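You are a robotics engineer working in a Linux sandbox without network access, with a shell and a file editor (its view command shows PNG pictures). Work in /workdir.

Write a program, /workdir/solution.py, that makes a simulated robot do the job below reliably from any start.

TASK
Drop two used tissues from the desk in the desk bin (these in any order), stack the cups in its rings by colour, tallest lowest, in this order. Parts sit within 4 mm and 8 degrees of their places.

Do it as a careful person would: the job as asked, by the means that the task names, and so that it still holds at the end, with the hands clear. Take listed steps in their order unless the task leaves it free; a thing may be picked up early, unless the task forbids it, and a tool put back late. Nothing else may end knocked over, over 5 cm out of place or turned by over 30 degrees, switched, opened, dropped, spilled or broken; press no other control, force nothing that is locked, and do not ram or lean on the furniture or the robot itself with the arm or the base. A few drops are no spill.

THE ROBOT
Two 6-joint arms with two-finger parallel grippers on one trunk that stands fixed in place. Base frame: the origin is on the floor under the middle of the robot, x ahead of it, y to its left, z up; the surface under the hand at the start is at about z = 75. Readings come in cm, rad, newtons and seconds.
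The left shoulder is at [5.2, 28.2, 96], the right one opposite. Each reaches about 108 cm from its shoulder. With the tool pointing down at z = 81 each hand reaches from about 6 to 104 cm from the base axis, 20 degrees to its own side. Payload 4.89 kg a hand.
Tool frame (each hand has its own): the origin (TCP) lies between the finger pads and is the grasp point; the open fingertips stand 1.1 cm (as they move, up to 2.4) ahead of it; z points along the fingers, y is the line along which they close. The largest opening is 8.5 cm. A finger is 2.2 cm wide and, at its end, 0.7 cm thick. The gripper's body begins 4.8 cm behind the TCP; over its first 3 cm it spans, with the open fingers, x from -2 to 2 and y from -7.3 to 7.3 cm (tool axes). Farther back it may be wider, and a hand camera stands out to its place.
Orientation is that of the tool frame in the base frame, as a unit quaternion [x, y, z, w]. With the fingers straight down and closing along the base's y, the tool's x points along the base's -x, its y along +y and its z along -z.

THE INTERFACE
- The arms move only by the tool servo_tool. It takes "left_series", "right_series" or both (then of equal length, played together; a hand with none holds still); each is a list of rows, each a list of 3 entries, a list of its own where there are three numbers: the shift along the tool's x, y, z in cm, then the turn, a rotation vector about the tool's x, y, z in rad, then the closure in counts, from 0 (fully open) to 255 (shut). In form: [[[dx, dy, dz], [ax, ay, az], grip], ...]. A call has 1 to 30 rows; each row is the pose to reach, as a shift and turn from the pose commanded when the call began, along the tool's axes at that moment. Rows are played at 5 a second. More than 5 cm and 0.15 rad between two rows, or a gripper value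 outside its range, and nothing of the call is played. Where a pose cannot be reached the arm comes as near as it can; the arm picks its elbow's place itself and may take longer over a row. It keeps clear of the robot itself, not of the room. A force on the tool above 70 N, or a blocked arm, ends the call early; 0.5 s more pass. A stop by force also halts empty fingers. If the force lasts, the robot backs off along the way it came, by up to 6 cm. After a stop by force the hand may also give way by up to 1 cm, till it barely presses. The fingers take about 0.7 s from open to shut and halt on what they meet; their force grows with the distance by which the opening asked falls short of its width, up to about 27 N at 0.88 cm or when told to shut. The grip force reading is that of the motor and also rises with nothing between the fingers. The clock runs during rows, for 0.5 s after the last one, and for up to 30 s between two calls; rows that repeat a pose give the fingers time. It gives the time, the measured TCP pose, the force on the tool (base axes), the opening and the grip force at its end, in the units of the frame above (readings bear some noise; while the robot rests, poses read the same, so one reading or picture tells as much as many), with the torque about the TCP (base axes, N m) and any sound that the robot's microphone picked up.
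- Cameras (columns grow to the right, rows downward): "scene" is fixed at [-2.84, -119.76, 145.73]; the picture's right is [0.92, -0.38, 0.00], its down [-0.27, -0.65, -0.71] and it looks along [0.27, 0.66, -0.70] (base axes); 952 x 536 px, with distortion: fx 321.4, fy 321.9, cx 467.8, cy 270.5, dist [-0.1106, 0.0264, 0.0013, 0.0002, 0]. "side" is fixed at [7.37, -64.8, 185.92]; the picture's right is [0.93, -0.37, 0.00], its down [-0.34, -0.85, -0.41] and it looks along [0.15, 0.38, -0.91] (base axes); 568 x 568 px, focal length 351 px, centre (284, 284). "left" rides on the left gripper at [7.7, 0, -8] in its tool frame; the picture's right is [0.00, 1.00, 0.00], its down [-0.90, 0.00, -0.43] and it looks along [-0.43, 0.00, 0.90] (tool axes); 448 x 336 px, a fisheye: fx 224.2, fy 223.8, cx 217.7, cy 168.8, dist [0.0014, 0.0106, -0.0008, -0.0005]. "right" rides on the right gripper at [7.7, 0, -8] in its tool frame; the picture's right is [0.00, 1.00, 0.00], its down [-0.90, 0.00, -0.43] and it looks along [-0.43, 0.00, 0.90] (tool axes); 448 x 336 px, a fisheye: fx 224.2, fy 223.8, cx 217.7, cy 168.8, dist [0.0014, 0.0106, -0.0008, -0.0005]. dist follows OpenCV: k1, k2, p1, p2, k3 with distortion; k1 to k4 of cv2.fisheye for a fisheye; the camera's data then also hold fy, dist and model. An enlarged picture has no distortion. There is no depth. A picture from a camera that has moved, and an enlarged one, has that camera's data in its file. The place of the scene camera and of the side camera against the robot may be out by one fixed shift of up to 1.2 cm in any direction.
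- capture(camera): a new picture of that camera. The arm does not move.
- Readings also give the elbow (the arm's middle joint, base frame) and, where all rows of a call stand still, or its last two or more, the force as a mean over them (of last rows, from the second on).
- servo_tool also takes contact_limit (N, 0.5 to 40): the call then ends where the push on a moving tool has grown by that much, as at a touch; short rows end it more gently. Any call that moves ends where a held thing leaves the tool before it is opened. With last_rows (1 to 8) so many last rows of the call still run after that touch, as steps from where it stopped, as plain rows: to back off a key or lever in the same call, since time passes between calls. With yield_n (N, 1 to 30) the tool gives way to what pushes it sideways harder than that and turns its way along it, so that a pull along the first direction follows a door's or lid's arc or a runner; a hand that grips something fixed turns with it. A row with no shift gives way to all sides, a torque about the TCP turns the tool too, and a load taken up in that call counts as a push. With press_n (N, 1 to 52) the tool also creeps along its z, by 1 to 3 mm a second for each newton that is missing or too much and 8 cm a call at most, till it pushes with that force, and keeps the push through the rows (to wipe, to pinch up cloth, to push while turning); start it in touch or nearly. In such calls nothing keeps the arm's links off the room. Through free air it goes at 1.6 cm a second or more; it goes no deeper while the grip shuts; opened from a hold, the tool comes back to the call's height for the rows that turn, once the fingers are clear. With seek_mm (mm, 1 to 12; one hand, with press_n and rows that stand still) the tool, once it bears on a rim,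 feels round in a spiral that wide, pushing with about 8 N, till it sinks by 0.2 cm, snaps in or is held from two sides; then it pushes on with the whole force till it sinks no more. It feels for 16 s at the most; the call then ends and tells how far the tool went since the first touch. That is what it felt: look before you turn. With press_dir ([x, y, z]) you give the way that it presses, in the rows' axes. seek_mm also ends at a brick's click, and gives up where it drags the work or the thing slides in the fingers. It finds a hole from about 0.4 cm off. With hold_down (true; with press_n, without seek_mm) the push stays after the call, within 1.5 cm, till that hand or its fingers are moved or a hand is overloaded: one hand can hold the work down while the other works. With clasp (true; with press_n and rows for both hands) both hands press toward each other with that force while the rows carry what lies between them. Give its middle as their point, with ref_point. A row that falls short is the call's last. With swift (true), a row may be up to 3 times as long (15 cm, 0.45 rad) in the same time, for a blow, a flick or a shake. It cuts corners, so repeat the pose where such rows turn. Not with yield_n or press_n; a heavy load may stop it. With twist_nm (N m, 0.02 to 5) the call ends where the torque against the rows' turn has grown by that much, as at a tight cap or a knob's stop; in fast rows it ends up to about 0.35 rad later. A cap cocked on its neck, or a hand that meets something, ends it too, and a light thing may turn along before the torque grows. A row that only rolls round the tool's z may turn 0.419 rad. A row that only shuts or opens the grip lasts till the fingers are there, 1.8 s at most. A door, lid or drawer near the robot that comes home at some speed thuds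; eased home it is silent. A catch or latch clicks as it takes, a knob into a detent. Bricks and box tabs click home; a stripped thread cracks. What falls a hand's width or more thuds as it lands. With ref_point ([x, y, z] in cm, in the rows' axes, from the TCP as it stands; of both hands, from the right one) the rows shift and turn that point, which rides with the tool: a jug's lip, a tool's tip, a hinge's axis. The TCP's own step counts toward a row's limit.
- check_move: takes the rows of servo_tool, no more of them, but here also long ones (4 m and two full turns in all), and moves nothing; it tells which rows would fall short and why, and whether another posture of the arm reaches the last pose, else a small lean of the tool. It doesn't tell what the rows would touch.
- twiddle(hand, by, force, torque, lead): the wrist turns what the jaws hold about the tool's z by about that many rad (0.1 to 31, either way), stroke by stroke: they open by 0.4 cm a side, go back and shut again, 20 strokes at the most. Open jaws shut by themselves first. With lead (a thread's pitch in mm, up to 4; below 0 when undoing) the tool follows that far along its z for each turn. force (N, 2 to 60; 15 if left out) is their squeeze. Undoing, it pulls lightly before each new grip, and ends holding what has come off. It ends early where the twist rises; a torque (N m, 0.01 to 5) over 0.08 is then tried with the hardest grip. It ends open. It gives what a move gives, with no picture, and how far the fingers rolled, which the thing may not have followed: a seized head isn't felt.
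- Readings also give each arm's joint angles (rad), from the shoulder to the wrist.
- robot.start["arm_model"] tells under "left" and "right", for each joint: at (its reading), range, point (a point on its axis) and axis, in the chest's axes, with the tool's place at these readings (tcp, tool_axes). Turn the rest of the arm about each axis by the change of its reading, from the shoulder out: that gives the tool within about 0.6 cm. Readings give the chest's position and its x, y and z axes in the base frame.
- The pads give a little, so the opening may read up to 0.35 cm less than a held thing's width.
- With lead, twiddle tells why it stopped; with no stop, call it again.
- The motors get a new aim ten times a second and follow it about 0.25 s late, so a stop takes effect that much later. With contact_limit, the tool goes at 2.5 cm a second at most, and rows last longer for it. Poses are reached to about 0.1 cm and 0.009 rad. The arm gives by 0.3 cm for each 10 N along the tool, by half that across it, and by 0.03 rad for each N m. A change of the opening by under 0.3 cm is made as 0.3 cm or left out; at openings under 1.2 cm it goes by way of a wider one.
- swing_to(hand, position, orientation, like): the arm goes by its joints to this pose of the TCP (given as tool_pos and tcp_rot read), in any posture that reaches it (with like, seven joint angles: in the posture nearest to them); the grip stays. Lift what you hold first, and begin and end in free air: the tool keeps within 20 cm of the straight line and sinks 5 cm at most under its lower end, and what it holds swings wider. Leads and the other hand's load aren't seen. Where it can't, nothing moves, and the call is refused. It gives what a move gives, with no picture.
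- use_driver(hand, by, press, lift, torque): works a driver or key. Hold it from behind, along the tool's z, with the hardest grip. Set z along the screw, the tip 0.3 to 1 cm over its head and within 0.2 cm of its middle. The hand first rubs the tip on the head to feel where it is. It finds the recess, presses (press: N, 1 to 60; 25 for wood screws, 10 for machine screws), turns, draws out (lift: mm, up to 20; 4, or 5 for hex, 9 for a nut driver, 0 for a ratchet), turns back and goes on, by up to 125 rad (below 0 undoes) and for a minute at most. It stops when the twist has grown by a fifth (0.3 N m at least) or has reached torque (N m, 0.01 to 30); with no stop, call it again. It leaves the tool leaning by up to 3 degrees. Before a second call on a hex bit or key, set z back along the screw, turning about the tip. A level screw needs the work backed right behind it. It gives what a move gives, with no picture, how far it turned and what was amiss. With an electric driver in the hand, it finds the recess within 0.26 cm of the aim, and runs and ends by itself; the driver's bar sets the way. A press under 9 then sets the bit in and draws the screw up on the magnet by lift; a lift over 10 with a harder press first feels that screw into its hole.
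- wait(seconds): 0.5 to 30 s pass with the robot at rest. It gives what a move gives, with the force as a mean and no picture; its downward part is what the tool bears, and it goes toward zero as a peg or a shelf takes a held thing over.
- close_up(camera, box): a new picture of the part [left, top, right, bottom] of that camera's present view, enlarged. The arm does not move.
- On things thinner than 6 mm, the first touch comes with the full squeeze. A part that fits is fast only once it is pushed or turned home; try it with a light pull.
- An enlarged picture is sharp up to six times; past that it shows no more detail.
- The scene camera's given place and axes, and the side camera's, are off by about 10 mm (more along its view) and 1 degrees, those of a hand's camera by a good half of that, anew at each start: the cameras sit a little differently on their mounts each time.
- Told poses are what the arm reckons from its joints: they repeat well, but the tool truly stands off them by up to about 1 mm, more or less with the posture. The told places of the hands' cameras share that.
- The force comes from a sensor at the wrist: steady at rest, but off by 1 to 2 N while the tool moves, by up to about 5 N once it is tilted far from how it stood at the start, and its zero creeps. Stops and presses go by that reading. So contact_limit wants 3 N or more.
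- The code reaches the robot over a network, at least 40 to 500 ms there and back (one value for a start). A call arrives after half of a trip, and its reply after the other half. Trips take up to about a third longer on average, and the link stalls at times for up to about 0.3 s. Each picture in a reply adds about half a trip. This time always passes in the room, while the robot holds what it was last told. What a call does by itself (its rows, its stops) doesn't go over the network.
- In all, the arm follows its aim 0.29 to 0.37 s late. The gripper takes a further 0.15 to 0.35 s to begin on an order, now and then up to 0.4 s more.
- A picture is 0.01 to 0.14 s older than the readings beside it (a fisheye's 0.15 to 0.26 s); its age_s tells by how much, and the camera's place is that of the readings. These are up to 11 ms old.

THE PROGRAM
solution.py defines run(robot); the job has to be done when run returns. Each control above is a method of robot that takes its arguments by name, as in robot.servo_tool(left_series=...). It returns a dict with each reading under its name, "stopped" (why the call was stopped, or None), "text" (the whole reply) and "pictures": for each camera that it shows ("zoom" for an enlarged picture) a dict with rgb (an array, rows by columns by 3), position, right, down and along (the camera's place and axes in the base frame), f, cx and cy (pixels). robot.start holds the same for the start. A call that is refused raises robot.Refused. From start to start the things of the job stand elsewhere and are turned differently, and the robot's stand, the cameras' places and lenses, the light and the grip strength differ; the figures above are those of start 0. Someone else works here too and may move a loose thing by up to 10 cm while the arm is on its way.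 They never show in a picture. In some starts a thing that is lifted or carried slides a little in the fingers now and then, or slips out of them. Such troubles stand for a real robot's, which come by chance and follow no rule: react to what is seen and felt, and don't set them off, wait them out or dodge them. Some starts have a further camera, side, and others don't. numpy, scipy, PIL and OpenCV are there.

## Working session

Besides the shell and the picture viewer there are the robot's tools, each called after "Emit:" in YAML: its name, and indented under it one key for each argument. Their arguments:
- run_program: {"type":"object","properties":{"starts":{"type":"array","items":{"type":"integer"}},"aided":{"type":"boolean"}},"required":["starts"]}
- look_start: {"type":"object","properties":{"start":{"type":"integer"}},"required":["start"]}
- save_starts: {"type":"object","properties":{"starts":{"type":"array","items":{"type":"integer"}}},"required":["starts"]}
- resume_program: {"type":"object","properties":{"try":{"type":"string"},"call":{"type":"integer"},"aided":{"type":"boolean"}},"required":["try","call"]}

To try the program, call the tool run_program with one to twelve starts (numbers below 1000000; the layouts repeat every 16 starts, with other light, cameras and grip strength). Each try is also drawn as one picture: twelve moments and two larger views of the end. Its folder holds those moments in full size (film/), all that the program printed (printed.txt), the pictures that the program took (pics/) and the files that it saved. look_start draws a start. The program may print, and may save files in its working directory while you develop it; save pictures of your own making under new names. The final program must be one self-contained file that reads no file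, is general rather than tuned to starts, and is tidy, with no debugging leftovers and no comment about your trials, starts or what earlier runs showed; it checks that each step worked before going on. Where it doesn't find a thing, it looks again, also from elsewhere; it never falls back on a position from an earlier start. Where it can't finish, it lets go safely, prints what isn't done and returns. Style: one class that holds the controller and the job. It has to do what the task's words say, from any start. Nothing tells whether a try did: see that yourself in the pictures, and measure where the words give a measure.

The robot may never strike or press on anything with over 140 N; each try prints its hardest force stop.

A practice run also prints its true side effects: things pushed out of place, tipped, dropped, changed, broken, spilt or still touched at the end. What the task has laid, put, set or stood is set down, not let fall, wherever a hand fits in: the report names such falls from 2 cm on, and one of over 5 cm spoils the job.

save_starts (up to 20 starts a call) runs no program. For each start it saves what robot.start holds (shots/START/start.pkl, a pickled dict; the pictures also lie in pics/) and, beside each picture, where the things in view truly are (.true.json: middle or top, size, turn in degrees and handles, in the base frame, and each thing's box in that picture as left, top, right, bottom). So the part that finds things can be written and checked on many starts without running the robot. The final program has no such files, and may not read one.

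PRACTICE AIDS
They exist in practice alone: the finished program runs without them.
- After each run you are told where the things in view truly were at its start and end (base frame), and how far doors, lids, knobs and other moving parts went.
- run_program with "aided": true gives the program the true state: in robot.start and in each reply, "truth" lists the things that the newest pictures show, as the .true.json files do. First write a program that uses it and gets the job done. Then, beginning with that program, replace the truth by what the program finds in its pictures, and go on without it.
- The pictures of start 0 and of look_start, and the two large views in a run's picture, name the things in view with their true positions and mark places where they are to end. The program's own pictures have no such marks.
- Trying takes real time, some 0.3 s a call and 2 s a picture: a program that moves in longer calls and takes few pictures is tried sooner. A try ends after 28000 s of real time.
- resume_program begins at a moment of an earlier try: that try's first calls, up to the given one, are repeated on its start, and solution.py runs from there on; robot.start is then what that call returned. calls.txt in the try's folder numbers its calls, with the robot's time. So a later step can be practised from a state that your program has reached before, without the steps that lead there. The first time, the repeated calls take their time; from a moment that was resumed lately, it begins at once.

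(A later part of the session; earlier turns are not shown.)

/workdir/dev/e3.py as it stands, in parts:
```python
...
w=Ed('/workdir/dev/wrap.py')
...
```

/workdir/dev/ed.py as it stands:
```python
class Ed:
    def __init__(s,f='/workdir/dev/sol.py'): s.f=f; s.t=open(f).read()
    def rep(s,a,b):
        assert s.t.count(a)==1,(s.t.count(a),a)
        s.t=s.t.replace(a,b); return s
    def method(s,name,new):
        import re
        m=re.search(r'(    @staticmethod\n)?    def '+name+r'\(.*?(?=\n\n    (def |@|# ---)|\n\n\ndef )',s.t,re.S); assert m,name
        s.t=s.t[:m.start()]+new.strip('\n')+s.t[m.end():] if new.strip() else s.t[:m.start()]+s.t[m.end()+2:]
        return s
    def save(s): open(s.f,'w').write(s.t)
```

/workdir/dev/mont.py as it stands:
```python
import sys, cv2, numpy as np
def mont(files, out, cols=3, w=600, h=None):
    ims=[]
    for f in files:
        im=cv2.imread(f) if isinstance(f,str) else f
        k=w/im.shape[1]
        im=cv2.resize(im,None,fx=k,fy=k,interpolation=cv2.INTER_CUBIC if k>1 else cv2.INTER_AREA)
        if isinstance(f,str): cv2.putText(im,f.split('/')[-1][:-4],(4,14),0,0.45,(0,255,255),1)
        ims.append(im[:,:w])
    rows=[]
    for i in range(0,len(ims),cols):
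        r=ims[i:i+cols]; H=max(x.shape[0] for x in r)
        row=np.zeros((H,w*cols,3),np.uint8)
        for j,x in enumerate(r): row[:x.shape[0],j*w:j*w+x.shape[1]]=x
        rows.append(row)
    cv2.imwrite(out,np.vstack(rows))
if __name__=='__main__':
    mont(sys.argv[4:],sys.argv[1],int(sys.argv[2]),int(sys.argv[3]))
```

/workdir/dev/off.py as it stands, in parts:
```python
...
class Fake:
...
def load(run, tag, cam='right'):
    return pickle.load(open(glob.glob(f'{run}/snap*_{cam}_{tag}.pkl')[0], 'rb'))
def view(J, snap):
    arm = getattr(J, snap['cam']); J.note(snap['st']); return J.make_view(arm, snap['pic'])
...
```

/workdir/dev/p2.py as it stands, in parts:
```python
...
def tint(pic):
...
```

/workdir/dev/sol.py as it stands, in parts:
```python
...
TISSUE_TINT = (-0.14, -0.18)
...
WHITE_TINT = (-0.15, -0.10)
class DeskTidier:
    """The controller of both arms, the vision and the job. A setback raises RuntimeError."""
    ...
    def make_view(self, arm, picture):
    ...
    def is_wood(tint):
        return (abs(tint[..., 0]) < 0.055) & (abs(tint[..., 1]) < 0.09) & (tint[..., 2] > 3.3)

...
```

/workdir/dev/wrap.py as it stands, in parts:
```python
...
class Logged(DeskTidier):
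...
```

View /workdir/v/a.png

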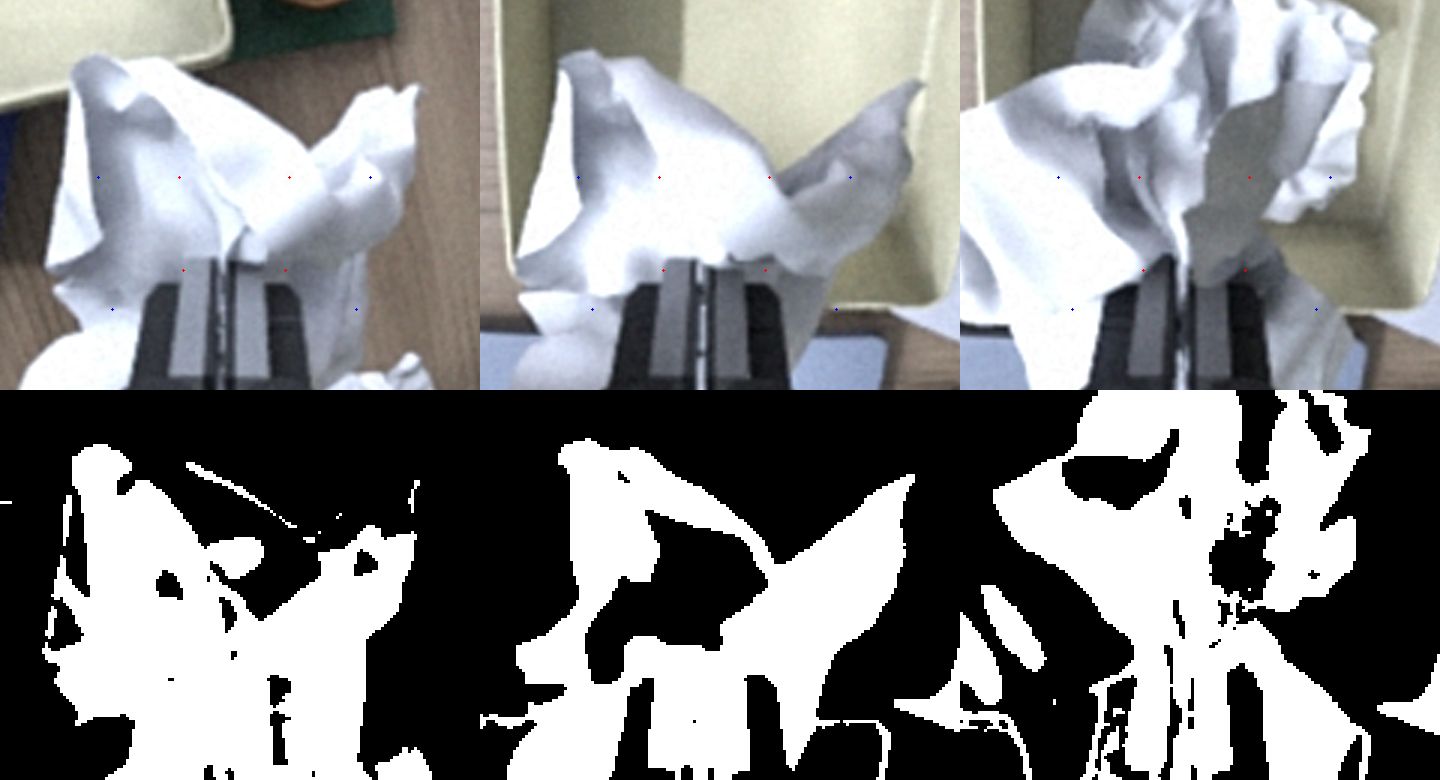

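```bash
cd /workdir; ls shots | sort -n | tr '\n' ' '; du -sh shots runs; df -h /workdir | tail -1
```

```text
0 1 2 3 4 5 6 7 8 9 10 11 12 13 14 15 78M	shots
11G	runs
/dev/vda        252G   13G   69G  16% /
```

Emit:
save_starts:
  starts: [200,201,202,203,204,205,206,207,208,209,210,211,212,213,214,215,216,217,218,219]

```text
shots/200: start.pkl, pics/000_scene.true.json, pics/000_right.true.json, pics/000_left.true.json, pics/000_side.true.json
shots/201: start.pkl, pics/000_scene.true.json, pics/000_right.true.json, pics/000_left.true.json, pics/000_side.true.json
shots/202: start.pkl, pics/000_scene.true.json, pics/000_right.true.json, pics/000_left.true.json, pics/000_side.true.json
shots/203: start.pkl, pics/000_scene.true.json, pics/000_right.true.json, pics/000_left.true.json, pics/000_side.true.json
shots/204: start.pkl, pics/000_scene.true.json, pics/000_right.true.json, pics/000_left.true.json, pics/000_side.true.json
shots/205: start.pkl, pics/000_scene.true.json, pics/000_right.true.json, pics/000_left.true.json, pics/000_side.true.json
shots/206: start.pkl, pics/000_scene.true.json, pics/000_right.true.json, pics/000_left.true.json, pics/000_side.true.json
shots/207: start.pkl, pics/000_scene.true.json, pics/000_right.true.json, pics/000_left.true.json, pics/000_side.true.json
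shots/208: start.pkl, pics/000_scene.true.json, pics/000_right.true.json, pics/000_left.true.json, pics/000_side.true.json
shots/209: start.pkl, pics/000_scene.true.json, pics/000_right.true.json, pics/000_left.true.json, pics/000_side.true.json
shots/210: start.pkl, pics/000_scene.true.json, pics/000_right.true.json, pics/000_left.true.json, pics/000_side.true.json
shots/211: start.pkl, pics/000_scene.true.json, pics/000_right.true.json, pics/000_left.true.json, pics/000_side.true.json
shots/212: start.pkl, pics/000_scene.true.json, pics/000_right.true.json, pics/000_left.true.json, pics/000_side.true.json
shots/213: start.pkl, pics/000_scene.true.json, pics/000_right.true.json, pics/000_left.true.json, pics/000_side.true.json
shots/214: start.pkl, pics/000_scene.true.json, pics/000_right.true.json, pics/000_left.true.json, pics/000_side.true.json
shots/215: start.pkl, pics/000_scene.true.json, pics/000_right.true.json, pics/000_left.true.json, pics/000_side.true.json
shots/216: start.pkl, pics/000_scene.true.json, pics/000_right.true.json, pics/000_left.true.json, pics/000_side.true.json
shots/217: start.pkl, pics/000_scene.true.json, pics/000_right.true.json, pics/000_left.true.json, pics/000_side.true.json
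shots/218: start.pkl, pics/000_scene.true.json, pics/000_right.true.json, pics/000_left.true.json, pics/000_side.true.json
shots/219: start.pkl, pics/000_scene.true.json, pics/000_right.true.json, pics/000_left.true.json, pics/000_side.true.json
```

Emit:
save_starts:
  starts: [220,221,222,223,224,225,226,227,228,229,230,231,232,233,234,235,236,237,238,239]

```text
shots/220: start.pkl, pics/000_scene.true.json, pics/000_right.true.json, pics/000_left.true.json, pics/000_side.true.json
shots/221: start.pkl, pics/000_scene.true.json, pics/000_right.true.json, pics/000_left.true.json, pics/000_side.true.json
shots/222: start.pkl, pics/000_scene.true.json, pics/000_right.true.json, pics/000_left.true.json, pics/000_side.true.json
shots/223: start.pkl, pics/000_scene.true.json, pics/000_right.true.json, pics/000_left.true.json, pics/000_side.true.json
shots/224: start.pkl, pics/000_scene.true.json, pics/000_right.true.json, pics/000_left.true.json, pics/000_side.true.json
shots/225: start.pkl, pics/000_scene.true.json, pics/000_right.true.json, pics/000_left.true.json, pics/000_side.true.json
shots/226: start.pkl, pics/000_scene.true.json, pics/000_right.true.json, pics/000_left.true.json, pics/000_side.true.json
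shots/227: start.pkl, pics/000_scene.true.json, pics/000_right.true.json, pics/000_left.true.json, pics/000_side.true.json
shots/228: start.pkl, pics/000_scene.true.json, pics/000_right.true.json, pics/000_left.true.json, pics/000_side.true.json
shots/229: start.pkl, pics/000_scene.true.json, pics/000_right.true.json, pics/000_left.true.json, pics/000_side.true.json
shots/230: start.pkl, pics/000_scene.true.json, pics/000_right.true.json, pics/000_left.true.json, pics/000_side.true.json
shots/231: start.pkl, pics/000_scene.true.json, pics/000_right.true.json, pics/000_left.true.json, pics/000_side.true.json
shots/232: start.pkl, pics/000_scene.true.json, pics/000_right.true.json, pics/000_left.true.json, pics/000_side.true.json
shots/233: start.pkl, pics/000_scene.true.json, pics/000_right.true.json, pics/000_left.true.json, pics/000_side.true.json
shots/234: start.pkl, pics/000_scene.true.json, pics/000_right.true.json, pics/000_left.true.json, pics/000_side.true.json
shots/235: start.pkl, pics/000_scene.true.json, pics/000_right.true.json, pics/000_left.true.json, pics/000_side.true.json
shots/236: start.pkl, pics/000_scene.true.json, pics/000_right.true.json, pics/000_left.true.json, pics/000_side.true.json
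shots/237: start.pkl, pics/000_scene.true.json, pics/000_right.true.json, pics/000_left.true.json, pics/000_side.true.json
shots/238: start.pkl, pics/000_scene.true.json, pics/000_right.true.json, pics/000_left.true.json, pics/000_side.true.json
shots/239: start.pkl, pics/000_scene.true.json, pics/000_right.true.json, pics/000_left.true.json, pics/000_side.true.json
```

Emit:
save_starts:
  starts: [240,241,242,243,244,245,246,247,248,249,250,251,252,253,254,255,256,257,258,259]

```text
shots/240: start.pkl, pics/000_scene.true.json, pics/000_right.true.json, pics/000_left.true.json, pics/000_side.true.json
shots/241: start.pkl, pics/000_scene.true.json, pics/000_right.true.json, pics/000_left.true.json, pics/000_side.true.json
shots/242: start.pkl, pics/000_scene.true.json, pics/000_right.true.json, pics/000_left.true.json, pics/000_side.true.json
shots/243: start.pkl, pics/000_scene.true.json, pics/000_right.true.json, pics/000_left.true.json, pics/000_side.true.json
shots/244: start.pkl, pics/000_scene.true.json, pics/000_right.true.json, pics/000_left.true.json, pics/000_side.true.json
shots/245: start.pkl, pics/000_scene.true.json, pics/000_right.true.json, pics/000_left.true.json, pics/000_side.true.json
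shots/246: start.pkl, pics/000_scene.true.json, pics/000_right.true.json, pics/000_left.true.json, pics/000_side.true.json
shots/247: start.pkl, pics/000_scene.true.json, pics/000_right.true.json, pics/000_left.true.json, pics/000_side.true.json
shots/248: start.pkl, pics/000_scene.true.json, pics/000_right.true.json, pics/000_left.true.json, pics/000_side.true.json
shots/249: start.pkl, pics/000_scene.true.json, pics/000_right.true.json, pics/000_left.true.json, pics/000_side.true.json
shots/250: start.pkl, pics/000_scene.true.json, pics/000_right.true.json, pics/000_left.true.json, pics/000_side.true.json
shots/251: start.pkl, pics/000_scene.true.json, pics/000_right.true.json, pics/000_left.true.json, pics/000_side.true.json
shots/252: start.pkl, pics/000_scene.true.json, pics/000_right.true.json, pics/000_left.true.json, pics/000_side.true.json
shots/253: start.pkl, pics/000_scene.true.json, pics/000_right.true.json, pics/000_left.true.json, pics/000_side.true.json
shots/254: start.pkl, pics/000_scene.true.json, pics/000_right.true.json, pics/000_left.true.json, pics/000_side.true.json
shots/255: start.pkl, pics/000_scene.true.json, pics/000_right.true.json, pics/000_left.true.json, pics/000_side.true.json
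shots/256: start.pkl, pics/000_scene.true.json, pics/000_right.true.json, pics/000_left.true.json, pics/000_side.true.json
shots/257: start.pkl, pics/000_scene.true.json, pics/000_right.true.json, pics/000_left.true.json, pics/000_side.true.json
shots/258: start.pkl, pics/000_scene.true.json, pics/000_right.true.json, pics/000_left.true.json, pics/000_side.true.json
shots/259: start.pkl, pics/000_scene.true.json, pics/000_right.true.json, pics/000_left.true.json, pics/000_side.true.json
```

Emit:
save_starts:
  starts: [260,261,262,263,264,265,266,267,268,269,270,271,272,273,274,275,276,277,278,279]

```text
shots/260: start.pkl, pics/000_scene.true.json, pics/000_right.true.json, pics/000_left.true.json, pics/000_side.true.json
shots/261: start.pkl, pics/000_scene.true.json, pics/000_right.true.json, pics/000_left.true.json, pics/000_side.true.json
shots/262: start.pkl, pics/000_scene.true.json, pics/000_right.true.json, pics/000_left.true.json, pics/000_side.true.json
shots/263: start.pkl, pics/000_scene.true.json, pics/000_right.true.json, pics/000_left.true.json, pics/000_side.true.json
shots/264: start.pkl, pics/000_scene.true.json, pics/000_right.true.json, pics/000_left.true.json, pics/000_side.true.json
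shots/265: start.pkl, pics/000_scene.true.json, pics/000_right.true.json, pics/000_left.true.json, pics/000_side.true.json
shots/266: start.pkl, pics/000_scene.true.json, pics/000_right.true.json, pics/000_left.true.json, pics/000_side.true.json
shots/267: start.pkl, pics/000_scene.true.json, pics/000_right.true.json, pics/000_left.true.json, pics/000_side.true.json
shots/268: start.pkl, pics/000_scene.true.json, pics/000_right.true.json, pics/000_left.true.json, pics/000_side.true.json
shots/269: start.pkl, pics/000_scene.true.json, pics/000_right.true.json, pics/000_left.true.json, pics/000_side.true.json
shots/270: start.pkl, pics/000_scene.true.json, pics/000_right.true.json, pics/000_left.true.json, pics/000_side.true.json
shots/271: start.pkl, pics/000_scene.true.json, pics/000_right.true.json, pics/000_left.true.json, pics/000_side.true.json
shots/272: start.pkl, pics/000_scene.true.json, pics/000_right.true.json, pics/000_left.true.json, pics/000_side.true.json
shots/273: start.pkl, pics/000_scene.true.json, pics/000_right.true.json, pics/000_left.true.json, pics/000_side.true.json
shots/274: start.pkl, pics/000_scene.true.json, pics/000_right.true.json, pics/000_left.true.json, pics/000_side.true.json
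shots/275: start.pkl, pics/000_scene.true.json, pics/000_right.true.json, pics/000_left.true.json, pics/000_side.true.json
shots/276: start.pkl, pics/000_scene.true.json, pics/000_right.true.json, pics/000_left.true.json, pics/000_side.true.json
shots/277: start.pkl, pics/000_scene.true.json, pics/000_right.true.json, pics/000_left.true.json, pics/000_side.true.json
shots/278: start.pkl, pics/000_scene.true.json, pics/000_right.true.json, pics/000_left.true.json, pics/000_side.true.json
shots/279: start.pkl, pics/000_scene.true.json, pics/000_right.true.json, pics/000_left.true.json, pics/000_side.true.json
```

Emit:
save_starts:
  starts: [280,281,282,283,284,285,286,287,288,289,290,291,292,293,294,295,296,297,298,299]

```text
shots/280: start.pkl, pics/000_scene.true.json, pics/000_right.true.json, pics/000_left.true.json, pics/000_side.true.json
shots/281: start.pkl, pics/000_scene.true.json, pics/000_right.true.json, pics/000_left.true.json, pics/000_side.true.json
shots/282: start.pkl, pics/000_scene.true.json, pics/000_right.true.json, pics/000_left.true.json, pics/000_side.true.json
shots/283: start.pkl, pics/000_scene.true.json, pics/000_right.true.json, pics/000_left.true.json, pics/000_side.true.json
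shots/284: start.pkl, pics/000_scene.true.json, pics/000_right.true.json, pics/000_left.true.json, pics/000_side.true.json
shots/285: start.pkl, pics/000_scene.true.json, pics/000_right.true.json, pics/000_left.true.json, pics/000_side.true.json
shots/286: start.pkl, pics/000_scene.true.json, pics/000_right.true.json, pics/000_left.true.json, pics/000_side.true.json
shots/287: start.pkl, pics/000_scene.true.json, pics/000_right.true.json, pics/000_left.true.json, pics/000_side.true.json
shots/288: start.pkl, pics/000_scene.true.json, pics/000_right.true.json, pics/000_left.true.json, pics/000_side.true.json
shots/289: start.pkl, pics/000_scene.true.json, pics/000_right.true.json, pics/000_left.true.json, pics/000_side.true.json
shots/290: start.pkl, pics/000_scene.true.json, pics/000_right.true.json, pics/000_left.true.json, pics/000_side.true.json
shots/291: start.pkl, pics/000_scene.true.json, pics/000_right.true.json, pics/000_left.true.json, pics/000_side.true.json
shots/292: start.pkl, pics/000_scene.true.json, pics/000_right.true.json, pics/000_left.true.json, pics/000_side.true.json
shots/293: start.pkl, pics/000_scene.true.json, pics/000_right.true.json, pics/000_left.true.json, pics/000_side.true.json
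shots/294: start.pkl, pics/000_scene.true.json, pics/000_right.true.json, pics/000_left.true.json, pics/000_side.true.json
shots/295: start.pkl, pics/000_scene.true.json, pics/000_right.true.json, pics/000_left.true.json, pics/000_side.true.json
shots/296: start.pkl, pics/000_scene.true.json, pics/000_right.true.json, pics/000_left.true.json, pics/000_side.true.json
shots/297: start.pkl, pics/000_scene.true.json, pics/000_right.true.json, pics/000_left.true.json, pics/000_side.true.json
shots/298: start.pkl, pics/000_scene.true.json, pics/000_right.true.json, pics/000_left.true.json, pics/000_side.true.json
shots/299: start.pkl, pics/000_scene.true.json, pics/000_right.true.json, pics/000_left.true.json, pics/000_side.true.json
```

```bash
cd /workdir; cat > dev/light.py <<'E'
import sys; sys.path.insert(0,'/workdir/dev')
from off import *
from multiprocessing import Pool
def one(n):
    st=pickle.load(open(f'/workdir/shots/{n}/start.pkl','rb')); J=DeskTidier(Fake(st)); out=dict(n=n)
    for arm in (J.left,J.right):
        v=J.make_view(arm,st['pictures'][arm.name]); w=J.is_wood(v.tint); g=v.rgb[...,1]
        we=cv2.erode(w.astype(np.uint8),np.ones((7,7)))>0
        c=v.rgb[...,0]-v.rgb[...,1]; noise=np.std((c-cv2.GaussianBlur(c,(0,0),2))[we])
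        l1=abs(cv2.Laplacian(cv2.GaussianBlur(g,(0,0),.7),-1)); l2=abs(cv2.Laplacian(cv2.GaussianBlur(g,(0,0),2),-1))
        out[arm.name]=[*arm.wood,np.median(g[we]),(v.rgb.min(2)>240).mean()*100,noise,np.percentile(l1,99)/np.percentile(l2,99),w.mean()]
    return out
if __name__=='__main__':
    ns=sorted(int(p.split('/')[-1]) for p in glob.glob('/workdir/shots/*'))
    R=Pool(4).map(one,ns); pickle.dump(R,open('/workdir/dev/light.pkl','wb'))
    names=['wood r/g','wood g/b','bright','sat%','noise','sharp','woodshare']
    for cam in ('left','right'):
        A=np.array([r[cam] for r in R]); print(cam)
        for k,nm in enumerate(names):
            o=np.argsort(A[:,k]); print(f'  {nm:9s} med {np.median(A[:,k]):.2f} low',[(ns[i],round(float(A[i,k]),2)) for i in o[:3]],'high',[(ns[i],round(float(A[i,k]),2)) for i in o[::-1][:3]])
E
nproc; python3 dev/light.py
```

```text
2
left
  wood r/g  med 0.12 low [(242, 0.03), (261, 0.03), (240, 0.04)] high [(1, 0.24), (233, 0.23), (9, 0.18)]
  wood g/b  med 0.16 low [(239, 0.08), (227, 0.09), (240, 0.09)] high [(14, 0.26), (276, 0.25), (1, 0.25)]
  bright    med 82.00 low [(269, 63.0), (265, 64.0), (285, 64.0)] high [(224, 110.0), (288, 103.0), (268, 102.0)]
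  sat%      med 0.01 low [(3, 0.0), (7, 0.0), (12, 0.0)] high [(224, 1.17), (268, 0.94), (262, 0.84)]
  noise     med 0.83 low [(236, 0.56), (252, 0.57), (282, 0.57)] high [(1, 1.54), (239, 1.52), (294, 1.49)]
  sharp     med 3.95 low [(201, 2.61), (212, 2.76), (213, 2.76)] high [(249, 5.79), (11, 5.67), (206, 5.55)]
  woodshare med 0.28 low [(245, 0.24), (289, 0.24), (270, 0.24)] high [(288, 0.34), (274, 0.34), (206, 0.34)]
right
  wood r/g  med 0.11 low [(263, 0.02), (283, 0.04), (261, 0.04)] high [(296, 0.22), (1, 0.2), (8, 0.18)]
  wood g/b  med 0.13 low [(283, 0.04), (274, 0.06), (298, 0.07)] high [(296, 0.24), (205, 0.22), (14, 0.21)]
  bright    med 99.00 low [(216, 73.0), (15, 75.0), (242, 77.0)] high [(251, 136.0), (280, 120.0), (288, 120.0)]
  sat%      med 0.01 low [(2, 0.0), (5, 0.0), (13, 0.0)] high [(254, 1.05), (206, 1.02), (211, 1.01)]
  noise     med 0.88 low [(216, 0.56), (276, 0.59), (252, 0.59)] high [(201, 1.57), (228, 1.56), (13, 1.54)]
  sharp     med 4.25 low [(248, 2.83), (220, 2.84), (274, 2.88)] high [(202, 5.82), (229, 5.81), (239, 5.79)]
  woodshare med 0.42 low [(248, 0.36), (277, 0.37), (283, 0.37)] high [(236, 0.47), (264, 0.47), (265, 0.47)]
```

```bash
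cd /workdir; python3 - <<'E'
import sys; sys.path.insert(0,'dev')
from ed import Ed
e=Ed()
e.rep("""        view.tint[..., :2] -= arm.wood
""","""        view.tint[..., :2] -= arm.wood
        burnt_out = (rgb[..., 2] > 235) & (rgb.min(2) > 200)        # white paper in strong light
        view.tint[burnt_out, :2] = np.mean([TISSUE_TINT, WHITE_TINT], axis=0)
""")
e.rep("patch)).mean() > 0.5","patch)).mean() > 0.4")
e.save()
E
python3 dev/t12.py | head -9 | cut -c1-10; cp solution.py dev/sol_044.py; cat > solution.py <<'E'
import sys; sys.path.insert(0,'/workdir/dev')
from wrap import Logged
def run(robot): Logged(robot).run()
E
```

```text
024 1.0 [[
024 0.98 [
024 0.92 [
029 1.0 [[
029 0.93 [
029 0.84 [
057 0.85 [
057 0.78 [
057 0.74 [
```

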